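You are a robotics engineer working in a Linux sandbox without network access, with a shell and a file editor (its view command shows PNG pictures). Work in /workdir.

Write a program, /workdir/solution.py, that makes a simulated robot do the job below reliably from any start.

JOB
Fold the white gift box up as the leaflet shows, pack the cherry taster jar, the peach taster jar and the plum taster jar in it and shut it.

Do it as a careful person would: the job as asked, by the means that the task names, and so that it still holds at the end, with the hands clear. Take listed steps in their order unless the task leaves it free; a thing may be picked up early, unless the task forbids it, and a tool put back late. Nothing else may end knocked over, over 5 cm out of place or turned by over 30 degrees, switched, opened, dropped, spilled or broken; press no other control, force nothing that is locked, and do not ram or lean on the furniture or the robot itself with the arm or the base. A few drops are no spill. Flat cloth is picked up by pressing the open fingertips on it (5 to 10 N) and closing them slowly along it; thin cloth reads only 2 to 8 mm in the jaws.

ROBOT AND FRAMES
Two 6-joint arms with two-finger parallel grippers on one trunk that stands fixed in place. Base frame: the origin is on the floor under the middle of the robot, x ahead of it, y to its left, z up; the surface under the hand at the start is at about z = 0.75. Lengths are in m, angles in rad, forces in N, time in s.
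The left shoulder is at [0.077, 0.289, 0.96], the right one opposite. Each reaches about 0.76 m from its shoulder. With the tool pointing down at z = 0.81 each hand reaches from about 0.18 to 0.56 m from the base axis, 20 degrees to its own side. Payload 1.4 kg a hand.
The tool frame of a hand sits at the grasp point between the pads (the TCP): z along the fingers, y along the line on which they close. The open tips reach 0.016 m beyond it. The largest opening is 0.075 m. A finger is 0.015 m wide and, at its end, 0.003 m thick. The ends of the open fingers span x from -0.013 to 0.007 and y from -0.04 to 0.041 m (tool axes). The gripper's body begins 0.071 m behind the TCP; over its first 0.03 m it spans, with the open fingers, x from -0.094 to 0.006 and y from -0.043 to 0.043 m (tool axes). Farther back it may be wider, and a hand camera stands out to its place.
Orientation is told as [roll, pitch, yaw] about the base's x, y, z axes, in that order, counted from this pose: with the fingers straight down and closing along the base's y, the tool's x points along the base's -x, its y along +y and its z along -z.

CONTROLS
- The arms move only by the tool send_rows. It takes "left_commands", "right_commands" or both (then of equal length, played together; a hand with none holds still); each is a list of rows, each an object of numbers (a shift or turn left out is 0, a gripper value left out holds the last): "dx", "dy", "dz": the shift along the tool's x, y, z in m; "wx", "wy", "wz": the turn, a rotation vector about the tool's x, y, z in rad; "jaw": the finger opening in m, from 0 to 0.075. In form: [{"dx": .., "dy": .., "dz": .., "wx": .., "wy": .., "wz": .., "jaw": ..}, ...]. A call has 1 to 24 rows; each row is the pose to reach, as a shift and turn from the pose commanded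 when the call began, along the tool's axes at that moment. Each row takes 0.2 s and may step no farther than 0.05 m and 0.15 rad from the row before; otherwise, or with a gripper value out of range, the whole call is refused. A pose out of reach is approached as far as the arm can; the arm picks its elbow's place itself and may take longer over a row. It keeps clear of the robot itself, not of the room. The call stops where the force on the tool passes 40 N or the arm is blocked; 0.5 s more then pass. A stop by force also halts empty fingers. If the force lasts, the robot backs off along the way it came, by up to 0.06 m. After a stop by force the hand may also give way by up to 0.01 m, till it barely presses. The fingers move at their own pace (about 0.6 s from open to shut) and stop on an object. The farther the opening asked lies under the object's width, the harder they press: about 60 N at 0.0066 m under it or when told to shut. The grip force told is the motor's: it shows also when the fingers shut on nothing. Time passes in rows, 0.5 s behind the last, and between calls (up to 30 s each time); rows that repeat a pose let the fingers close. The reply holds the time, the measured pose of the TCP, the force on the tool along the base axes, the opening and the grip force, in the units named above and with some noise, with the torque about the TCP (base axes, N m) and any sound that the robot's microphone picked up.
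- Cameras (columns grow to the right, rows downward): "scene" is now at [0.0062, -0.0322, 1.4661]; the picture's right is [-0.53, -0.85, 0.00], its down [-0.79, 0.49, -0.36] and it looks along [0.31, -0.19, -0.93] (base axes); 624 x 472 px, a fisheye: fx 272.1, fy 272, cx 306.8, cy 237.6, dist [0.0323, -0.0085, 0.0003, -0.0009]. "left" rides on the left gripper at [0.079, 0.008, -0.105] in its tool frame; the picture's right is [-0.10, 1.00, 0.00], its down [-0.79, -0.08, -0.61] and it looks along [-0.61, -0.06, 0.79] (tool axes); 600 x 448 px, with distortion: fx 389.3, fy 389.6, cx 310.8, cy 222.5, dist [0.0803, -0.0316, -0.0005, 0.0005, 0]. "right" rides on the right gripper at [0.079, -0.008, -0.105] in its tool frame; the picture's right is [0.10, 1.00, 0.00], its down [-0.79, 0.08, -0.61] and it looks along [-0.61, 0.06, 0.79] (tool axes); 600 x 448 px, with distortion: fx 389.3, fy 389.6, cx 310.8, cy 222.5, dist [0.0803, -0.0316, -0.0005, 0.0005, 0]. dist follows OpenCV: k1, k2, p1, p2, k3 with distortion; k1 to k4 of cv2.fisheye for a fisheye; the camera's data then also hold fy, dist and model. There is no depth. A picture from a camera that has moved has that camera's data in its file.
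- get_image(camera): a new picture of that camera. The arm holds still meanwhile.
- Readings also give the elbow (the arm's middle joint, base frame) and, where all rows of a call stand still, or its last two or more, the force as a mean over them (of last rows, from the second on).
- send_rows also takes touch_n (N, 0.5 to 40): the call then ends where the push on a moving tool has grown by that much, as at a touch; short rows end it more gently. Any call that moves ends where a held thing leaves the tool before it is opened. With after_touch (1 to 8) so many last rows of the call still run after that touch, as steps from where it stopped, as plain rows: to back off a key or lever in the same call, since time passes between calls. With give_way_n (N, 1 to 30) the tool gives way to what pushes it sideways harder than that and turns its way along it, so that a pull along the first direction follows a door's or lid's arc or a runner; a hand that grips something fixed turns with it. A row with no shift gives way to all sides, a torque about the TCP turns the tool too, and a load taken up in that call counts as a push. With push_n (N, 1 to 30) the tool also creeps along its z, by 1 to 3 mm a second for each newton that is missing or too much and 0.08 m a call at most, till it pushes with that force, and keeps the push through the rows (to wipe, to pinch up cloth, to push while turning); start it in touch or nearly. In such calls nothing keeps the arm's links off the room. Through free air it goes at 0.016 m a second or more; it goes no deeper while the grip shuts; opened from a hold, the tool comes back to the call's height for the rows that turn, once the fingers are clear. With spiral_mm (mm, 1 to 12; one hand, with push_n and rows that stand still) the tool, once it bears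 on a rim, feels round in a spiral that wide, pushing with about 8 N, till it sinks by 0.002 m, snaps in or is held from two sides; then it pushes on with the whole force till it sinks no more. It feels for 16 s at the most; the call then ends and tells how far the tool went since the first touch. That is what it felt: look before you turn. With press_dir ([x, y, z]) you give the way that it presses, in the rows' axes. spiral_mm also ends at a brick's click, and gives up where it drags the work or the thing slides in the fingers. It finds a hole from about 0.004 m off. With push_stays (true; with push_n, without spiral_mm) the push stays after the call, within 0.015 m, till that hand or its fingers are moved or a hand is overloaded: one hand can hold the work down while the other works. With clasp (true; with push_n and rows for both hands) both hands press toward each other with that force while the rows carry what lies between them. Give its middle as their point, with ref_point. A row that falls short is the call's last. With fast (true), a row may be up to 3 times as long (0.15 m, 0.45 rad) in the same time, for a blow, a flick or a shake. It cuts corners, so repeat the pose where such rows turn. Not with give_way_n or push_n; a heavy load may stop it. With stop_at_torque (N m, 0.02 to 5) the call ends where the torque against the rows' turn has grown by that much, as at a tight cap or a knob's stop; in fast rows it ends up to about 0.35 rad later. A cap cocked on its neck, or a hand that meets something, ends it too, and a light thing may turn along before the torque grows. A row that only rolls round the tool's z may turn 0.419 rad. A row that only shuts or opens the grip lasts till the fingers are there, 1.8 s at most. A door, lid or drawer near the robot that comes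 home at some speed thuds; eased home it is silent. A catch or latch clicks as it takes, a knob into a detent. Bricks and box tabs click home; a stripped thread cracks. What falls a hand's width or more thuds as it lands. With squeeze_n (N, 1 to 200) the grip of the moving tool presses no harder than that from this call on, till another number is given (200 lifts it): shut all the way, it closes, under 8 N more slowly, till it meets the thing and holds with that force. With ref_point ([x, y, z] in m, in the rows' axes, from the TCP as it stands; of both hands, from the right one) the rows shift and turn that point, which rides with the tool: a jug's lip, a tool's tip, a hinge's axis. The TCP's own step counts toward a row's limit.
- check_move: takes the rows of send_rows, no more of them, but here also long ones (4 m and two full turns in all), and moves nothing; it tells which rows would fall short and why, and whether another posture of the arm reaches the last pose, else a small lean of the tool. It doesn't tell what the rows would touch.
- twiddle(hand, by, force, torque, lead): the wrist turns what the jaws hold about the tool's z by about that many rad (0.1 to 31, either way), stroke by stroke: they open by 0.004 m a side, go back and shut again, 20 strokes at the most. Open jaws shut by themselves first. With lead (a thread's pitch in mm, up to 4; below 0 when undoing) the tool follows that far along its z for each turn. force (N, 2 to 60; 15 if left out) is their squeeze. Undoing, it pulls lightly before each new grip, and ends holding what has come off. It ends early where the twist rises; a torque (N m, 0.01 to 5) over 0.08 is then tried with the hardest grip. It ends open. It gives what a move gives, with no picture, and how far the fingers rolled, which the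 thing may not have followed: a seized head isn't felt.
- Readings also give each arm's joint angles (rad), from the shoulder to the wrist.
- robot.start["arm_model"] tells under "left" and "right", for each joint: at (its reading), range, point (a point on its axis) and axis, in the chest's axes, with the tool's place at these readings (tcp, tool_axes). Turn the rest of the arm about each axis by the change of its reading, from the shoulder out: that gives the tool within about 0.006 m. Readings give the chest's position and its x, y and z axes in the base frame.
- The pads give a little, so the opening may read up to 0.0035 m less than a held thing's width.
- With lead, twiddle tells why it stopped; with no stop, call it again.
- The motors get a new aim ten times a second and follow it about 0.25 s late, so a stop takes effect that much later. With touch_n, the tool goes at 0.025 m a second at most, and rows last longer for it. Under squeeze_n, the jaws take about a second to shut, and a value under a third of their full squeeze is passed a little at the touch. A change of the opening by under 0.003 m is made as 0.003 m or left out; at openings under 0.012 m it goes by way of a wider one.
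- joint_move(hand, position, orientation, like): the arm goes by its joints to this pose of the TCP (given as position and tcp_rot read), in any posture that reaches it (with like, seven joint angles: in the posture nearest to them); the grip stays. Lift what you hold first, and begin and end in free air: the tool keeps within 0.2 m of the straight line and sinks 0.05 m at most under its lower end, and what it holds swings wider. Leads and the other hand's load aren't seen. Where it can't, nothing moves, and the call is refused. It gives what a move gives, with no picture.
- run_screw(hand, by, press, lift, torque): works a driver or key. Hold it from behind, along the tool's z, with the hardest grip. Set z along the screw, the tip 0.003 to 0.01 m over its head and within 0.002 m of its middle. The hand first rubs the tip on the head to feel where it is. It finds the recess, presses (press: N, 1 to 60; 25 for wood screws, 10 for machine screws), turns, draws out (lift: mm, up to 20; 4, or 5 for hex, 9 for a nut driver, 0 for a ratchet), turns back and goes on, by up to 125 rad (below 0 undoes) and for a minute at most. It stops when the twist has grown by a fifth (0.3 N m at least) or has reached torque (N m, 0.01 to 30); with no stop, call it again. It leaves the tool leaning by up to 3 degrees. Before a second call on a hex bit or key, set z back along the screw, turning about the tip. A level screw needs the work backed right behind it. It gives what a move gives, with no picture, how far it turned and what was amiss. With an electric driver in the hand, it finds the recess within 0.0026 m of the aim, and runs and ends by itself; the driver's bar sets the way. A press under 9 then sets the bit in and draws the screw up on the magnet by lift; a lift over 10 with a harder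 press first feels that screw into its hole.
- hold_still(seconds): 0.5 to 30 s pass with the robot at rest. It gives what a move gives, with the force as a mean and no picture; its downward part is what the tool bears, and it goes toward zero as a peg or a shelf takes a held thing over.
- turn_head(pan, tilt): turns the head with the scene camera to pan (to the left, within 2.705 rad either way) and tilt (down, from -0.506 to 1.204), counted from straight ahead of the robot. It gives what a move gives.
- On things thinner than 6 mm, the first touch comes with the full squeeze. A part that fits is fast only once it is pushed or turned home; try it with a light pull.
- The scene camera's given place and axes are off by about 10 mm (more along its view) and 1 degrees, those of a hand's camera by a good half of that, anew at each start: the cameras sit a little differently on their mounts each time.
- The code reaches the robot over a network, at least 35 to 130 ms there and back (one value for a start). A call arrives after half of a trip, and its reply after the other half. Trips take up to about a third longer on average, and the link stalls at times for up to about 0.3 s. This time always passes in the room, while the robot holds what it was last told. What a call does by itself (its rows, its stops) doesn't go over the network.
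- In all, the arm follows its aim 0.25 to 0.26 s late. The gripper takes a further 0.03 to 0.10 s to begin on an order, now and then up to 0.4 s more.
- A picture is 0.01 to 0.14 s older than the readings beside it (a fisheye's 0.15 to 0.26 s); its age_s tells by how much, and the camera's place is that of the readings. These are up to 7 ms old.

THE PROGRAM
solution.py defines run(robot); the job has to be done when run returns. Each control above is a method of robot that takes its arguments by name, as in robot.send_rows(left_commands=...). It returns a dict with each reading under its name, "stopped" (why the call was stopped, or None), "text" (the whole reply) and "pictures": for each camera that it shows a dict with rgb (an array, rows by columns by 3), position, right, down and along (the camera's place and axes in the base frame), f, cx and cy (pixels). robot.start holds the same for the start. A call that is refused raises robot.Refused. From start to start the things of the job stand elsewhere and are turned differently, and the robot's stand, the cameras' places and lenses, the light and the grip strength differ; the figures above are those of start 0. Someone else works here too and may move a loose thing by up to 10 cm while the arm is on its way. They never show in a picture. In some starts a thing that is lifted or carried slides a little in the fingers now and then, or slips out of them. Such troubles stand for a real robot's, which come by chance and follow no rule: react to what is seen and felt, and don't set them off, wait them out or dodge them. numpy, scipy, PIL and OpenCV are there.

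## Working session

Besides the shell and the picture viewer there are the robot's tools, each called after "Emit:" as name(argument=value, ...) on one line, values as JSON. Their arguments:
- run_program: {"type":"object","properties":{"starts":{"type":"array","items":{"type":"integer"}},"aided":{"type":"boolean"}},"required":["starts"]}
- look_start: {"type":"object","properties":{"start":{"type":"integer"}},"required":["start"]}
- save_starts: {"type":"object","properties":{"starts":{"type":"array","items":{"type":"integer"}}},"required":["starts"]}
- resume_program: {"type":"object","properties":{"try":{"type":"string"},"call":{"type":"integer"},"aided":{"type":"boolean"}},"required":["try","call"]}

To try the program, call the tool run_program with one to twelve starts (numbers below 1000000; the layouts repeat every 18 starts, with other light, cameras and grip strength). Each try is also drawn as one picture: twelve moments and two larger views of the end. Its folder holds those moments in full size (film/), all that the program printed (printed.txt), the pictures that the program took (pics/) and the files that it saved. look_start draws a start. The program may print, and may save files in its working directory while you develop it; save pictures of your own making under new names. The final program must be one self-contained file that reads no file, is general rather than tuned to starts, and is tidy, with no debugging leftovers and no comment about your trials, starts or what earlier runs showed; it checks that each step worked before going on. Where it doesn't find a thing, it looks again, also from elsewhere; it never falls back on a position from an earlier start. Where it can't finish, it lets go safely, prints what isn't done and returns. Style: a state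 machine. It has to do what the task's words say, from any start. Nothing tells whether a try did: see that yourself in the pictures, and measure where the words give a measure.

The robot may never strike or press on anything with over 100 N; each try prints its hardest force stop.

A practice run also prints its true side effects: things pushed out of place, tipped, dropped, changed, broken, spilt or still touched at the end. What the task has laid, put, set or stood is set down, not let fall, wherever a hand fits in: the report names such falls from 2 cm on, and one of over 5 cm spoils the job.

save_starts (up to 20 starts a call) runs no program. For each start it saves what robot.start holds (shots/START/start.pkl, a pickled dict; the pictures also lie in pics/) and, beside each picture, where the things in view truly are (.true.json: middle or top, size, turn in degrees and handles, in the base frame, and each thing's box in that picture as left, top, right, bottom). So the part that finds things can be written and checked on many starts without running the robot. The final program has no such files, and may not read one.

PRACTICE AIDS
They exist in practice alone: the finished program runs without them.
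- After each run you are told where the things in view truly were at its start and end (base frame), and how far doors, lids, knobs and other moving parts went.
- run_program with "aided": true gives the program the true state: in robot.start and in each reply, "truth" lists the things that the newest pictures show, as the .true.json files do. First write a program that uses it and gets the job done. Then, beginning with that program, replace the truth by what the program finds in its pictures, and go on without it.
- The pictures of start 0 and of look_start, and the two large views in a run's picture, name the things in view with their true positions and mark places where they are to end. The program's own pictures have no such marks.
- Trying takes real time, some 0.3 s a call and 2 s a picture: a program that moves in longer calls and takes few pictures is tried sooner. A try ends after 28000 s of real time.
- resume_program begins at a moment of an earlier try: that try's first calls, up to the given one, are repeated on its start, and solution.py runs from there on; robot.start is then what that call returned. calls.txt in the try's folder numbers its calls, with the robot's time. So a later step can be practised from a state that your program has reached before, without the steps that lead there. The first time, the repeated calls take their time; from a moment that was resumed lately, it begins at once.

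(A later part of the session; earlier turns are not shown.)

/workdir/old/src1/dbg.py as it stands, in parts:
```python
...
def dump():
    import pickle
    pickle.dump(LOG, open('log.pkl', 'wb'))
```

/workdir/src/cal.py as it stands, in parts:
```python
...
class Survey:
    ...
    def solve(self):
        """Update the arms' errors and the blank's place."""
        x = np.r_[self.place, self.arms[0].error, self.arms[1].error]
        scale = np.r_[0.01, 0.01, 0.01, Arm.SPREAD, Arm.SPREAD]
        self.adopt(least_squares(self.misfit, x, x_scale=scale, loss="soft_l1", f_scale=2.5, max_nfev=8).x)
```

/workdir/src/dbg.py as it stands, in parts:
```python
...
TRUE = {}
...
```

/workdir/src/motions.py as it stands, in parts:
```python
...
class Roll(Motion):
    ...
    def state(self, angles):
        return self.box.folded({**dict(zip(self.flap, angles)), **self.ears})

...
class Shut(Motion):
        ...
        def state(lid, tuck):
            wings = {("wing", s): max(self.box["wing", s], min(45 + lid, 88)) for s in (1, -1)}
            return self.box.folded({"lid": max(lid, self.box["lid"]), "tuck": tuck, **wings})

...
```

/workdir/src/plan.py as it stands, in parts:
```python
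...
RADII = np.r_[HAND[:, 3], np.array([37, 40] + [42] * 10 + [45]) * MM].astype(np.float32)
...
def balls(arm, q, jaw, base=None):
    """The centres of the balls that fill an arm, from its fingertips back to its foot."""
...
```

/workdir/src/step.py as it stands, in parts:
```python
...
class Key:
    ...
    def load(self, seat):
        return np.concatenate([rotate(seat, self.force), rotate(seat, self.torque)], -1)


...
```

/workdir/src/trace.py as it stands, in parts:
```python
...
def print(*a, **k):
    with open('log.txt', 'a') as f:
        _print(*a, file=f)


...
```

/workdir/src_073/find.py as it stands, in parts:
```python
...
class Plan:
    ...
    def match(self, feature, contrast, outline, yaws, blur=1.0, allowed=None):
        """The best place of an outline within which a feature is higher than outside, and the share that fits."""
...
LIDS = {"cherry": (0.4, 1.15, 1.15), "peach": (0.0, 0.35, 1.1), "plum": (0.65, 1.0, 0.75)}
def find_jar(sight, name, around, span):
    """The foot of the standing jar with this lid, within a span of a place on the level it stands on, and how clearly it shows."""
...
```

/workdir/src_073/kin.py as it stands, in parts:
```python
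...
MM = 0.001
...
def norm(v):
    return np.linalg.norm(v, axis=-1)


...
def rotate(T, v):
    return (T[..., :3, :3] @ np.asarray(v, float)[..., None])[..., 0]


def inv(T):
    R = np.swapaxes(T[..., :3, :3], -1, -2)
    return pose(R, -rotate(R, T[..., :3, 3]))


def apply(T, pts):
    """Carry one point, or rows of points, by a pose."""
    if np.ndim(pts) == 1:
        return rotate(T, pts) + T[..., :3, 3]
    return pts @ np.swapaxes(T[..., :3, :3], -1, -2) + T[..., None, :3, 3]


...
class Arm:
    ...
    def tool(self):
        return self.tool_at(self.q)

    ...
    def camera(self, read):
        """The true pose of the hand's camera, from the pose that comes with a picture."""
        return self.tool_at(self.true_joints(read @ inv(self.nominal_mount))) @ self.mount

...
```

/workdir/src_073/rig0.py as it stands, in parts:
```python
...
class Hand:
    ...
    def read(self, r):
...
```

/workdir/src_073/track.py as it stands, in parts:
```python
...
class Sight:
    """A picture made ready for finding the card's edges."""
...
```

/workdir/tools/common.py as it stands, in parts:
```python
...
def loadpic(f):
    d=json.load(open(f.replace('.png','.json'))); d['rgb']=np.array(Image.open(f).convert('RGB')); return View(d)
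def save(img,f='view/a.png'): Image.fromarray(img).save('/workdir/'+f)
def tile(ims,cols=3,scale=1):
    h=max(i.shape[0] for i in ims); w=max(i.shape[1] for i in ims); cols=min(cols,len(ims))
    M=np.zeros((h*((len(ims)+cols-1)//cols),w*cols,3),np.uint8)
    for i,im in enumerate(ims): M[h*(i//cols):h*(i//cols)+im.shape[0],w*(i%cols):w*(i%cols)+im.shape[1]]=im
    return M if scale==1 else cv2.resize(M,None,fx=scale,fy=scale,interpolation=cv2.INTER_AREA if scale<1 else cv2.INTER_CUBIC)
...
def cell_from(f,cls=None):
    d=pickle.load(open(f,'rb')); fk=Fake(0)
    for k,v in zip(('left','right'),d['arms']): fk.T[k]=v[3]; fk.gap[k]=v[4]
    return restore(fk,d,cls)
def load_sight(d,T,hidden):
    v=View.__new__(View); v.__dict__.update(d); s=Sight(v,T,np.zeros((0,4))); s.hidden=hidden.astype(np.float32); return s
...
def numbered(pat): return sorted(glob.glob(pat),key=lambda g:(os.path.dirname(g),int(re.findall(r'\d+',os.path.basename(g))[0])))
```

```bash
cd /workdir && awk '$2>1262 && $2<1320 && /get_image/' runs/074_start12/calls.txt | tr '\n' ';'; echo; ls runs/074_start12/pics | grep png | wc -l; grep -c get_image runs/074_start12/calls.txt; ls runs/074_start12/pics | grep png | grep "^5[2-5]" | tr '\n' ' '; echo;  awk '$2>1245 && $2<1300 && /get_image/' runs/074_start4/calls.txt | tr '\n' ';'; echo; ls runs/074_start4/pics | grep png | grep "^5[4-8]" | tr '\n' ' '; cat runs/074_start4/pics/574_right.json | head -c 400
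```

```text
527 1264.8 s get_image;528 1264.8 s get_image;534 1272.3 s get_image;536 1279.2 s get_image;538 1285.6 s get_image;540 1290.9 s get_image;541 1293.7 s get_image;544 1302.4 s get_image;545 1302.5 s get_image;546 1302.6 s get_image;549 1318.2 s get_image;
349
346
524_scene.png 527_right.png 528_left.png 529_scene.png 532_left.png 533_scene.png 539_scene.png 542_right.png 543_left.png 544_scene.png 547_left.png 553_left.png 554_scene.png 
556 1253.3 s get_image;557 1253.4 s get_image;563 1261.0 s get_image;566 1270.9 s get_image;568 1273.8 s get_image;574 1288.8 s get_image;575 1289.0 s get_image;581 1296.5 s get_image;
549_scene.png 552_right.png 553_left.png 554_scene.png 557_right.png 558_scene.png 564_scene.png 567_left.png 568_right.png 569_scene.png 572_right.png 574_right.png 579_right.png 580_scene.png 586_right.png 589_right.png {"position": [0.3425, -0.2774, 0.9038], "right": [-0.5854, 0.8107, -0.0096], "down": [0.432, 0.322, 0.8424], "along": [0.686, 0.489, -0.5388], "f": 389.3, "cx": 310.8, "cy": 222.5, "fy": 389.6, "dist": [0.0803, -0.0316, -0.0005, 0.0005, 0], "model": "radial", "age_s": 0.035}
```

```bash
cd /workdir && export OMP_NUM_THREADS=1; cat >> tools/common.py <<'E'
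def pic_file(run,st,call):
    d=f'/workdir/runs/{run}_start{st}'; calls=[int(l.split()[0]) for l in open(d+'/calls.txt') if 'get_image' in l]
    fs=[f for f in numbered(d+'/pics/*.png')][3:]
    return fs[calls.index(call)]
def rgb_of(f): return np.array(Image.open(f).convert('RGB'))
E
cat > /tmp/a.py <<'E'
exec(open('/workdir/tools/common.py').read())
fs=[pic_file('074',s,n) for s,n in ((12,536),(12,540),(12,534),(4,556),(4,568),(4,574))]; print(fs)
save(tile([rgb_of(f) for f in fs],3,0.8))
E
python3 /tmp/a.py
```

```text
['/workdir/runs/074_start12/pics/562_left.png', '/workdir/runs/074_start12/pics/566_right.png', '/workdir/runs/074_start12/pics/560_left.png', '/workdir/runs/074_start4/pics/579_right.png', '/workdir/runs/074_start4/pics/591_right.png', '/workdir/runs/074_start4/pics/597_right.png']
```

View /workdir/view/a.png

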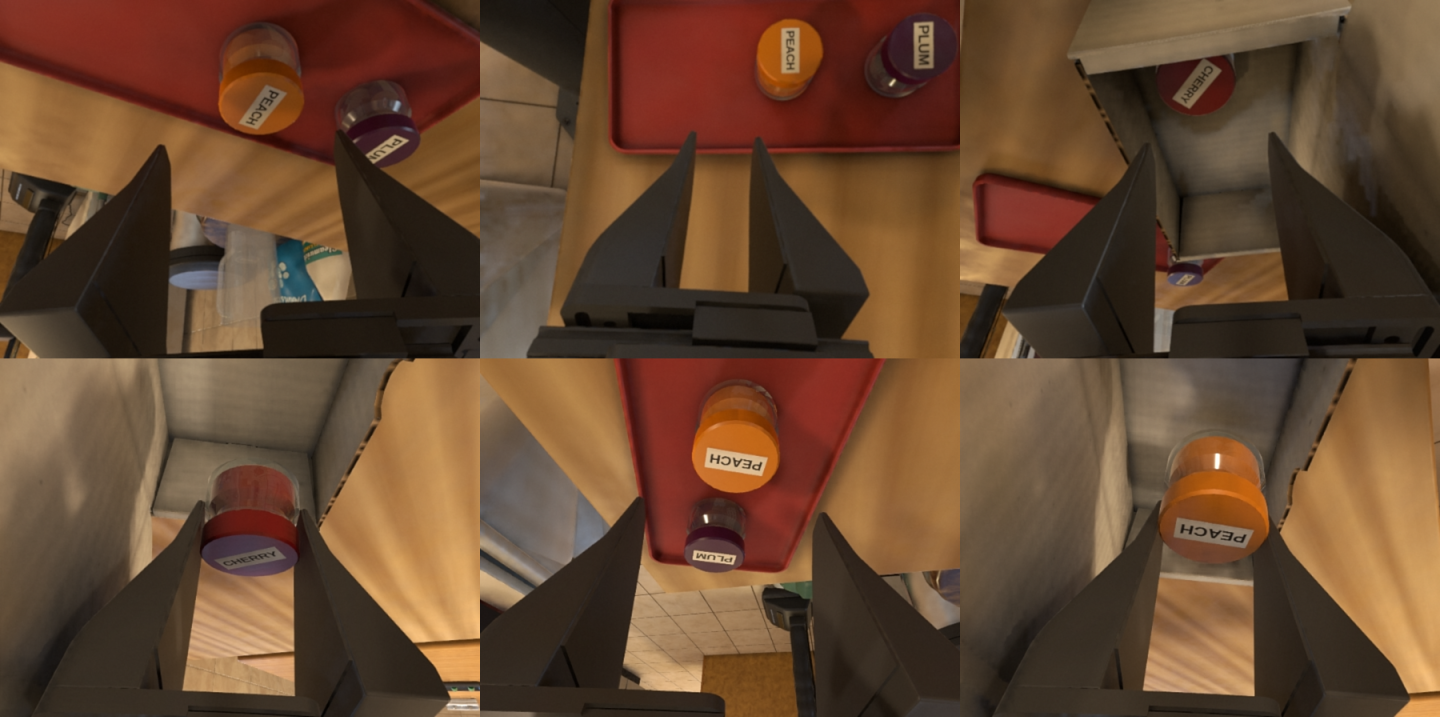

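```bash
cd /workdir && export OMP_NUM_THREADS=1; grep -n "^TIP\|^JAR_\|^TRAY" src/*.py; cat > /tmp/a.py <<'E'
exec(open('/workdir/tools/common.py').read())
for n in (554,572):
    c=cell_from(f'/workdir/runs/074_start4/cp{n}.pkl'); a=c.arms[1]
    print(n,c.jars,apply(a.tool,[0,0,.003]),a.tool[:3,0],a.tool[:3,2],(a.aim-a.reading)[:3,3])
    d=pickle.load(open(f'/workdir/runs/074_start4/cp{n}.pkl','rb')); print([ (k,v['centre']) for k,v in d['true'].items() if 'jar' in str(k)], a.error)
E
python3 /tmp/a.py; cat src/cam.py | sed -n '/def sample/,$p'
```

```text
src/find.py:21:TRAY = np.array([120, 260, 11]) * MM
src/find.py:24:TRAY_OUTLINE = path_samples(TRAY[:2] / 2 * [(-1, -1), (1, -1), (1, 1), (-1, 1), (-1, -1)])
src/find.py:83:JAR_RADIUS, JAR_HEIGHT = 21 * MM, 38 * MM
src/kin.py:166:TIP = np.array([0, 0, 16 * MM])
src/main.py:38:JAR_SEATS = [(0.40, 0.03, -128), (0.40, 0.05, -55)]
src/rig0.py:4:TIP = 0.016
554 {'cherry': array([ 0.432, -0.205,  0.754]), 'peach': array([ 0.406, -0.258,  0.754]), 'plum': array([ 0.371, -0.331,  0.754])} [ 0.425 -0.21   0.826] [-0.814 -0.475 -0.333] [ 0.291  0.164 -0.943] [0.007 0.005 0.005]
[('cherry taster jar', [0.434, -0.209, 0.817]), ('peach taster jar', [0.404, -0.279, 0.773]), ('plum taster jar', [0.372, -0.353, 0.773]), ('taster jar tray', [0.4, -0.292, 0.755])] [ 0.01  -0.005  0.005 -0.025  0.033  0.008  0.001  0.     0.006  0.01   0.003 -0.005 -0.007  0.003  0.    -0.004 -0.008  0.002  0.001 -0.002  0.008]
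572 {'peach': array([ 0.401, -0.28 ,  0.754]), 'plum': array([ 0.371, -0.331,  0.754])} [ 0.395 -0.285  0.828] [ 0.312  0.919 -0.24 ] [-0.092 -0.222 -0.971] [0.006 0.004 0.003]
[('cherry taster jar', [0.428, 0.07, 0.772]), ('peach taster jar', [0.402, -0.279, 0.817]), ('plum taster jar', [0.372, -0.353, 0.773]), ('taster jar tray', [0.4, -0.292, 0.755])] [ 0.01  -0.005  0.005 -0.025  0.033  0.008  0.001  0.     0.006  0.01   0.003 -0.005 -0.007  0.003  0.    -0.004 -0.008  0.002  0.001 -0.002  0.008]
    def sample(self, pts, img=None, T=None):
        """The picture's values at a 2-d array of points."""
        px = self.project(pts, T).astype(np.float32)
        return cv2.remap(self.rgb if img is None else img, px[..., 0], px[..., 1], cv2.INTER_LINEAR)
```

```bash
cd /workdir && export OMP_NUM_THREADS=1; cat > tools/jarset.py <<'E'
exec(open('/workdir/tools/common.py').read())
def jar_views(run,st):
    d=f'/workdir/runs/{run}_start{st}'; f=d+'/log.txt' if os.path.exists(d+'/log.txt') else d+'/printed.txt'
    calls=[(int(l.split()[0]),float(l.split()[1])) for l in open(d+'/calls.txt') if 'get_image' in l]
    cps=numbered(d+'/cp*.pkl'); num=lambda g:int(re.findall(r'\d+',os.path.basename(g))[0])
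    L=open(f).read().split('\n'); g=[l for l in L if ' cal ' in l][0]
    gs=np.array([list(map(float,l.split('ERR')[1].split()[:2])) for l in L if ' look3' in l and 'ERR' in l]); gauge=np.r_[np.median(gs,0)*MM,0]
    out=[]; state=None
    for l in L:
        m=re.match(r'(\d+) -- (\w+) n(\d+) ?(\w*)',l)
        if m: state,n0,name=m[2],int(m[3]),m[4]
        m2=re.match(r'(\d+) jar (\w+) .*true \[\[(.*)\]\]',l); m3=re.match(r'(\d+) do Ferry',l) if state=='PLACE_JAR' else None
        if not (m2 or m3): continue
        t=int((m2 or m3)[1]); cp=[c for c in cps if num(c)<=n0][-1]
        ns=[n for n,tt in calls if n>n0 and tt<t+1]
        n=ns[-1] if m2 else ns[-2]
        pf=pic_file(run,st,n); cam=os.path.basename(pf)[:-4].split('_')[1]
        if cam=='scene': continue
        c=cell_from(cp); arm=c.arms[cam=='right']; v=loadpic(pf); T=arm.camera(v.T)
        if m2: true=np.array(eval(m2[3]))+gauge-[0,0,0.019]
        else:
            tr=np.array(TRUE[name+' taster jar']['centre'])+gauge; rel=apply(inv(arm.tool),tr); true=apply(T@inv(arm.mount),rel)-[0,0,0.019]
        tool=T@inv(arm.mount); q=arm.solve(tool)[0]
        out.append(dict(tag=f'{run}.{st}.{n}',kind='held' if m3 else state[:4],name=name,sight=Sight(v,T,np.c_[balls(arm,q,0.041 if m3 else 0.075 if state=='PICK_JAR' else 0.052),RADII]),true=true,tool=tool))
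    return out
if __name__=='__main__' and len(sys.argv)>1:
    S=[v for a in sys.argv[1:] for v in jar_views(*a.split('.'))]
    pickle.dump([dict(v,sight=(v['sight'].view.__dict__,v['sight'].T,v['sight'].hidden>0)) for v in S],open('/tmp/jars.pkl','wb')); print(len(S))
E
python3 tools/jarset.py 073.1 073.2 073.11 074.3 074.4 074.8 074.12; cat > /tmp/a.py <<'E'
exec(open('/workdir/tools/common.py').read())
S=pickle.load(open('/tmp/jars.pkl','rb'))
for v in S:
    s=load_sight(*v['sight']); sc,f=find_jar(s,v['name'],v['true']+[.004,.004,0],0.035)
    others=[find_jar(s,n,v['true'],0.035)[0] for n in LIDS if n!=v['name']]
    e=rotate(inv(v['tool']),f-v['true'])*1000
    if sc<0.7 or norm(e)>3.5 or v['kind']=='held': print(v['tag'],v['kind'],v['name'],'%.2f'%sc,'err %.0f %.0f'%tuple(e[:2]),'oth %.2f'%max(others),(apply(inv(v['tool']),v['true']+[0,0,.027])*1000).round() if v['kind']=='held' else '')
E
python3 /tmp/a.py
```

```text
Traceback (most recent call last):
  File "/workdir/tools/jarset.py", line 27, in <module>
    S=[v for a in sys.argv[1:] for v in jar_views(*a.split('.'))]
                                        ~~~~~~~~~^^^^^^^^^^^^^^^
  File "/workdir/tools/jarset.py", line 16, in jar_views
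    n=ns[-1] if m2 else ns[-2]
                        ~~^^^^
IndexError: list index out of range
Traceback (most recent call last):
  File "/tmp/a.py", line 2, in <module>
    S=pickle.load(open('/tmp/jars.pkl','rb'))
                  ~~~~^^^^^^^^^^^^^^^^^^^^^^
FileNotFoundError: [Errno 2] No such file or directory: '/tmp/jars.pkl'
```

```bash
cd /workdir && ls && wc -l src/*.py && cat mk.sh go.sh && ls runs | tail -20
```

```text
__pycache__
exp
go.sh
last.sh
mk.sh
old
pics
runs
shots
show.sh
show2.sh
solution.py
src
src_073
start0
tools
view
    79 src/cal.py
    58 src/cam.py
   229 src/cell.py
   125 src/dbg.py
   108 src/find.py
   127 src/geo.py
   113 src/jobs.py
   256 src/kin.py
   160 src/look.py
   363 src/main.py
   387 src/motions.py
   201 src/plan.py
   111 src/rig.py
   120 src/rig0.py
   145 src/step.py
   112 src/trace.py
   172 src/track.py
  2866 total
#!/bin/bash
# mk.sh experiment.py [checkpoint.pkl]
cd /workdir; cat src/kin.py src/cam.py src/geo.py src/track.py src/look.py src/find.py src/plan.py src/rig.py src/step.py src/motions.py src/jobs.py src/cal.py src/cell.py src/main.py src/dbg.py src/trace.py $1 > solution.py
[ -n "$2" ] && python3 -c "
import sys,zlib,base64
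print('BLOB=%r'%base64.b64encode(zlib.compress(open('$2','rb').read())).decode())" >> solution.py
python3 -m py_compile solution.py
#!/bin/bash
# go.sh exp run [call]: build with the run's checkpoint (latest if no call)
cd /workdir; d=$(ls -d runs/$2_*|head -1); n=${3:-$(ls $d | grep -o '^cp[0-9]*' | tr -d cp | sort -n | tail -1)}
./mk.sh exp/$1.py $d/cp$n.pkl && echo "$d call $n"
072_start0
072_start1
072_start10
072_start11
072_start2
072_start3
072_start4
072_start5
072_start6
072_start7
072_start8
072_start9
073_start1
073_start11
073_start2
073_start3
074_start12
074_start3
074_start4
074_start8
```

```bash
cd /workdir && cat src/main.py
```

```text
# ---------------------------------------------------------------- the job, step by step

class Step:
    """A piece of folding: when it is due, how it is done, the angles that it should leave, and seats that suit both arms.

    Its seat has to suit the jobs ahead as well, and a step that latches a tab should end with a click.
    """

    def __init__(self, title, due, job, outcome, seats, tries=5, ahead=lambda box: [], latches=False):
        self.title, self.due, self.job, self.outcome, self.seats = title, due, job, outcome, seats
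        self.tries, self.ahead, self.latches = tries, ahead, latches


def side_wall(side, angles):
    return dict(zip([(name, side) for name in ("outer", "top", "inner")], angles))


def latched(side):
    """The angles that a latched side wall holds."""
    return {**side_wall(side, (90, 86, 94)), ("front ear", side): 89.5, ("back ear", side): 89.5, "front": 90, "back": 90}


def rolled(box, side):
    return box["outer", side] > 78 and box["top", side] + box["inner", side] > 155


def eared(box):
    return max(box[name, side] for name in ("front ear", "back ear") for side in (1, -1)) > 40


SIDES = {1: "right", -1: "left"}
FLAT_SEATS = [(0.39, 0.05, 23), (0.38, 0.08, -147)]
EAR_SEATS = [(0.385, 0.11, -88)]
ROLL_SEATS = {1: [(0.37, 0.09, -74)], -1: [(0.40, -0.02, -86)]}
LID_SEATS = [(0.395, 0.0, -86), (0.39, 0.05, -122)]
JAR_SEATS = [(0.40, 0.03, -128), (0.40, 0.05, -55)]


def ear_step(wall, side):
    ear = (wall + " ear", side)
    return Step("fold the %s %s in" % (SIDES[side], ear[0]), lambda box: box[ear] < 76 and not rolled(box, side),
                lambda box: ear_job(box, wall, side), {ear: 88}, EAR_SEATS)


def tilt_step(side):
    return Step("raise the %s side wall" % SIDES[side], lambda box: box["outer", side] < 14,
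                lambda box: tilt_job(box, side), {("outer", side): 21}, EAR_SEATS)


def roll_step(side):
    return Step("roll the %s side wall over" % SIDES[side], lambda box: not rolled(box, side),
                lambda box: roll_job(box, side), latched(side), ROLL_SEATS[side], tries=8, latches=True)


def wing_step(side):
    return Step("fold the %s wing" % SIDES[side], lambda box: box["lid"] < 40 and box["wing", side] < 52,
                lambda box: wing_job(box, side), {("wing", side): 67}, LID_SEATS)


def crimp_step(side):
    return Step("crease the %s wing" % SIDES[side], lambda box: box["lid"] < 40 and box["wing", side] < 84,
                lambda box: crimp_wing_job(box, side), {("wing", side): 88}, LID_SEATS)


FOLDING = [
    Step("lift the floor off the table", lambda box: box["front"] < 14 and box["back"] < 5, pry_job, {"back": 8}, FLAT_SEATS, tries=7,
         ahead=lambda box: [raise_back_job(pried(box, 38)), raise_front_job(pried(box, 0))]),
    Step("raise the front wall", lambda box: box["front"] < 14, raise_front_job, {"front": 25}, FLAT_SEATS, tries=6),
    Step("raise the back wall", lambda box: box["back"] < 35, raise_back_job, {"back": 48}, FLAT_SEATS),
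    Step("crease the front wall", lambda box: box["front"] < (60 if eared(box) else 80), crease_front_job,
         {"front": 87, ("front ear", 1): -14, ("front ear", -1): -14}, FLAT_SEATS),
    Step("crease the back wall", lambda box: box["back"] < (55 if eared(box) else 76), crease_back_job,
         {"back": 85, ("back ear", 1): -7, ("back ear", -1): -7}, [(0.45, 0.11, -14), (0.49, 0.06, -155)]),
    *[ear_step(wall, side) for side in SIDES for wall in ("front", "back")],
    *map(tilt_step, SIDES), *map(roll_step, SIDES)]

SHUTTING = [
    *map(wing_step, SIDES),
    Step("fold the tuck", lambda box: box["lid"] < 40 and box["tuck"] < 28, tuck_job, {"tuck": 39}, LID_SEATS),
    Step("crease the tuck", lambda box: box["lid"] < 40 and box["tuck"] < 58, crimp_tuck_job, {"tuck": 70}, LID_SEATS),
    *map(crimp_step, SIDES),
    Step("shut the lid", lambda box: box["lid"] < 85, shut_job, {"lid": 90, "tuck": 89, ("wing", 1): 89, ("wing", -1): 89}, LID_SEATS)]


class State(Enum):
    SURVEY = auto()
    CALIBRATE = auto()
    INSPECT = auto()
    PLAN = auto()
    RESEAT = auto()
    FOLD = auto()
    SEEK_JAR = auto()
    PICK_JAR = auto()
    PLACE_JAR = auto()
    RECOVER = auto()
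    FINISH = auto()
    END = auto()


class Packer(Cell):
    """The state machine: each state is a method that does one thing and names the next state."""

    def __init__(self, robot):
        super().__init__(robot)
        self.calibrated, self.packed, self.clicked, self.counts = False, {}, set(), Counter()
        self.step = self.choice = self.pickup = None
        self.loose, self.others = [], []

    def run(self, state=State.SURVEY):
        while state is not State.END:
            state = self.advance(state)
        print("Not done: " + "; ".join(self.left()) if self.left() else "The box is folded, packed and shut.")

    def advance(self, state):
        try:
            return getattr(self, "on_" + state.name.lower())()
        except (Trouble, self.rig.robot.Refused) as trouble:
            print("%s: %s" % (state.name.lower(), trouble))
            if state is State.FINISH:
                return State.END
            return State.FINISH if self.worn_out(str(trouble), 6) or self.worn_out("troubles", 25) else State.RECOVER

    def due(self, steps):
        """Those of some steps that are still to do; a tab that wasn't heard to click is pressed a few more times."""
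        unheard = lambda step: step.latches and step not in self.clicked and self.counts[step] < 4
        return [step for step in steps if step.due(self.box) or unheard(step)]

    def left(self):
        titles = lambda steps: [step.title for step in self.due(steps)]
        return titles(FOLDING) + ["pack the %s jar" % name for name in LIDS if name not in self.packed] + titles(SHUTTING)

    def worn_out(self, what, most):
        self.counts[what] += 1
        return self.counts[what] > most

    def disturbed(self, shapes):
        """Whether some pictures speak against the box's known place; after two alarms in a row the close looks are trusted."""
        if stays(shapes, self.box) or self.worn_out("alarms", 2):
            del self.counts["alarms"]
        return "alarms" in self.counts

    def on_survey(self):
        self.rig.scene_error = np.zeros(6)
        self.rig.take(self.rig.robot.turn_head(pan=0.15 + 0.25 * (self.counts["surveys"] % 3 - 1) * bool(self.counts["surveys"]), tilt=1.2))
        if self.worn_out("surveys", 5):
            return State.FINISH
        share, seat = find_blank(self.survey_table())
        self.box = Box(seat)
        return State.CALIBRATE if share > 0.4 else State.SURVEY

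    def on_calibrate(self):
        self.calibrate()
        self.survey_table()
        self.calibrated = True
        return State.PLAN

    def spreads(self, box, wide):
        """How far each crease may be from what is expected of it."""
        spread = {p.name: 8 if abs(box[p.name]) > 3 or wide else 2.5 for p in PANELS[1:]}
        spread["lid"] = 6 if box["back"] > 30 else 2.5
        for side in SIDES:
            if rolled(box, side) and not wide:
                spread.update(dict.fromkeys(latched(side), 1.5))
        spread.update(dict.fromkeys(self.loose, 55))
        return np.r_[1e-3, list(spread.values())] * DEG

    def overlook(self, expected, spread):
        """The box as the scene camera shows it, if need be with the arms out of the way; else as it is expected."""
        for anywhere in (False, True):
            if anywhere:
                self.park(*self.upper_first())
            result = locate(self.shapes([]), expected, spread, self.others, anywhere)
            if result.share > 0.45 and result.found.sum() > 25:
                return result.box
        return expected

    def on_inspect(self):
        """Look at the box, from the head and then from new places with the hands, until the pictures agree on its state."""
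        expected, lost = self.box.folded({name: angle for step in self.clicked for name, angle in step.outcome.items()}), True
        for attempt in range(6):
            spread = self.spreads(expected, attempt > 2)
            if lost:
                self.box = self.overlook(expected, spread)
            shapes = self.glance(self.loose, [self.box] + self.others[:1])
            result = locate(shapes, expected.at(self.box.T), spread, self.others + [self.box], attempt > 1)
            lost = result.share < 0.45
            if not lost:
                self.box = result.box
            if result.share > 0.6 - 0.03 * attempt and (attempt > 1 or all(map(result.shows, self.loose[:1]))):
                for shape in shapes:
                    shape.teach(self.box)
                self.loose, self.others = [], []
                return State.PLAN
        raise Trouble("the box can't be made out")

    def slot(self):
        """Where on the box's floor the next jar goes: as far to the left as the wings and the other jars allow."""
        slots = vec(np.arange(-49, 57)[:, None], [-4, 8, 20], 3).transpose(1, 0, 2).reshape(-1, 3) * MM
        gaps = np.min([norm(slots - foot) for foot in self.packed.values()] + [np.ones(len(slots))], 0)
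        return slots[np.argmax(np.minimum(gaps, 48 * MM))]

    def way_to(self, motions, seats, picky=False):
        """The best plan for some motions: where the box is or, if that is poor, on a seat that is much better."""
        job = Job(self, *motions)
        here = job.best()
        if not seats or here.good and not picky:
            return here
        far = job.best([(x, y, yaw * DEG) for x, y, yaw in seats], np.array([0.08, 0.1, 0.45]))
        if not far.good:
            far = cheapest(far, job.best([(0.4, 0.12, yaw) for yaw in (-2.4, -0.8, 0.8, 2.4)], np.array([0.14, 0.18, 0.9])))
        here = cheapest(here, job.brought_here(far))
        better = far.cost < 0.7 * here.cost and far.room > min(here.room, 0.4)
        return far if better and (picky or not here.good) else here

    def on_plan(self):
        """Find the next piece of work and a way to do it, where the box is or on a better seat."""
        self.wanted, self.step = None, next(iter(self.due(FOLDING + SHUTTING)), None)
        if self.step not in FOLDING and len(self.packed) < len(LIDS):
            self.wanted = next(name for name in LIDS if name not in self.packed)
            title, seats, picky = "pack the %s jar" % self.wanted, JAR_SEATS, False
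            if any(arm.laden for arm in self.arms):
                jobs, state = [[Ferry(self.box, None, self.slot(), (self.pickup.x[0],) * 2)]], State.PLACE_JAR
            else:
                jobs, state = [[Ferry(self.box, self.jars[self.wanted], self.slot())]], State.PICK_JAR
        elif self.step:
            title, seats, picky, state = self.step.title, self.step.seats, self.counts[self.step] > 1, State.FOLD
            jobs = self.step.ahead(self.box) * (self.counts["moves", title] < 5 and not self.counts[self.step]) + [self.step.job(self.box)]
        else:
            return State.FINISH
        for motions in jobs:
            self.choice = self.way_to(motions, seats * (self.counts["moves", title] < 9), picky)
            if apart(self.choice.seat, self.box.seat()) > MM:
                self.counts["moves", title] += 1
                return State.RESEAT
        if self.choice.room < 0:
            raise Trouble("no way to " + title)
        return state

    def on_reseat(self):
        self.wanted = None
        choice = self.plan_move(self.choice.seat)
        if not self.disturbed(self.shapes([self.approach(choice)])):
            self.perform(choice)
        return State.INSPECT

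    def on_fold(self):
        step, before, clicks = self.step, self.box, self.rig.clicks
        if self.disturbed(self.shapes([self.approach(self.choice)])):
            return State.INSPECT
        if self.worn_out(step, step.tries):
            return State.FINISH
        self.clicked.discard(step)
        self.loose, self.others = list(step.outcome), [before] + part_way(before, step.outcome)
        try:
            self.perform(self.choice)
        finally:
            self.box = before.folded(step.outcome)
            if step.latches and self.rig.clicks > clicks:
                self.clicked.add(step)
                self.loose, self.others = [], []
        return State.INSPECT

    def see_jar(self, sight, around, span, least=0.45):
        """Whether a picture shows the wanted jar near a place; then its foot is noted."""
        score, foot = find_jar(sight, self.wanted, self.level_at(around), span)
        if score > least:
            self.jars[self.wanted] = find_jar(sight, self.wanted, self.level_at(foot), 0.04)[1]
        return score > least

    def in_box(self):
        """Count the wanted jar as packed if it was last seen standing in the box."""
        foot = apply(inv(self.box.seat()), self.jars[self.wanted])
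        if (abs(foot[:2]) < [0.075, 0.04]).all():
            self.packed[self.wanted] = foot
            del self.jars[self.wanted]
        return self.wanted in self.packed

    def on_seek_jar(self):
        """Look for the wanted jar all over the table, and then from close by at the likely places."""
        if self.worn_out(("searches", self.wanted), 6):
            return State.FINISH
        self.park(*self.upper_first())
        last, sight = self.jars[self.wanted], self.rig.sight()
        self.see_jar(sight, last, 0.14) or self.see_jar(sight, vec(0.43, -0.03, 0), 0.36, 0.3)
        for place in (self.jars[self.wanted], self.box.T[:3, 3], last, (last + self.box.T[:3, 3]) / 2):
            arm = self.arms[int(place[1] < 0.1)]
            q = self.clear_postures(arm, place + 0.02 * RANDOM.normal(size=(4000, 3)), (0.25, 0.33))
            if len(q):
                self.travel(arm, min(q, key=lambda q: (arm.tool_at(q) @ arm.mount)[2, 2]), keep_other=False)
                if self.see_jar(self.rig.sight(arm), place, 0.14):
                    self.in_box()
                    return State.INSPECT
        return State.SEEK_JAR

    def on_pick_jar(self):
        choice, planned = self.choice, self.jars[self.wanted]
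        arm = self.approach(choice)
        if not self.see_jar(self.rig.sight(arm), planned, 0.06):
            return State.SEEK_JAR
        if self.worn_out(("picks", self.wanted), 8):
            return State.FINISH
        if norm(self.jars[self.wanted] - planned) > 15 * MM:
            return State.PLAN
        self.pickup = Choice(Job(self, Ferry(self.box, self.jars[self.wanted], None)), choice.arms, choice.x, choice.cost)
        self.perform(self.pickup)
        arm.laden = holds_jar(arm)
        return State.PLAN if arm.laden else State.SEEK_JAR

    def on_place_jar(self):
        choice, slot = self.choice, self.slot()
        arm = self.approach(choice)
        arm.laden = holds_jar(arm)
        if not arm.laden:
            return State.SEEK_JAR
        shapes = self.shapes([arm])
        if self.disturbed(shapes):
            return State.INSPECT
        held = apply(arm.tool @ inv(choice.keys[0][3].T), slot)
        score, seen = find_jar(shapes[0].sight, self.wanted, held, 0.035)
        off = np.clip(rotate(inv(self.box.seat()), seen - held)[0], -8 * MM, 8 * MM) * (score > 0.45)
        self.perform(Choice(Job(self, Ferry(self.box, None, slot - off * EX)), choice.arms, choice.x, choice.cost))
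        arm.laden = False
        return State.PLAN if self.see_jar(self.rig.sight(arm), apply(self.box.seat(), slot), 0.05) and self.in_box() else State.SEEK_JAR

    def on_recover(self):
        """Get the hands out of whatever went wrong, and look again."""
        for arm in self.upper_first():
            arm.laden = arm.laden and holds_jar(arm)
            try:
                self.park(arm)
            except Trouble:
                self.back_out(arm, arm.jaw)
        return State.INSPECT if self.calibrated else State.SURVEY

    def on_finish(self):
        """Put back a jar that is still held, and take the hands away."""
        for arm in self.arms:
            if arm.laden:
                keys = Job(self, Ferry(self.box, self.jars[self.wanted], None)).keys(np.r_[self.pickup.x[:-3], 0, 0, 0])[0][::-1]
                q = arm.solve(on_table(0, 0, 0) @ np.array([key.T for key in keys]))[0]
                self.travel(arm, q[0], keep_other=False)
                for goal, key in zip(q[1:], keys[1:]):
                    self.rig.move(arm, goal, key.jaw, speed=0.05, rest=4)
                arm.laden = False
        self.park(*self.upper_first())
        return State.END


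def holds_jar(arm):
    return 33 * MM < arm.gap < 48 * MM


def part_way(box, outcome):
    """States in which a step may leave a side flap that it didn't get home."""
    sides = [name[1] for name in outcome if name[0] == "inner"]
    curls = [(0, 0), (15, 15), (28, 38), (41, 63), (60, 70), (95, 65)]
    return [box.folded(side_wall(side, (outer, *curl))) for side in sides for outer in range(10, 91, 10) for curl in curls]


def run(robot):
    Packer(robot).run()
```

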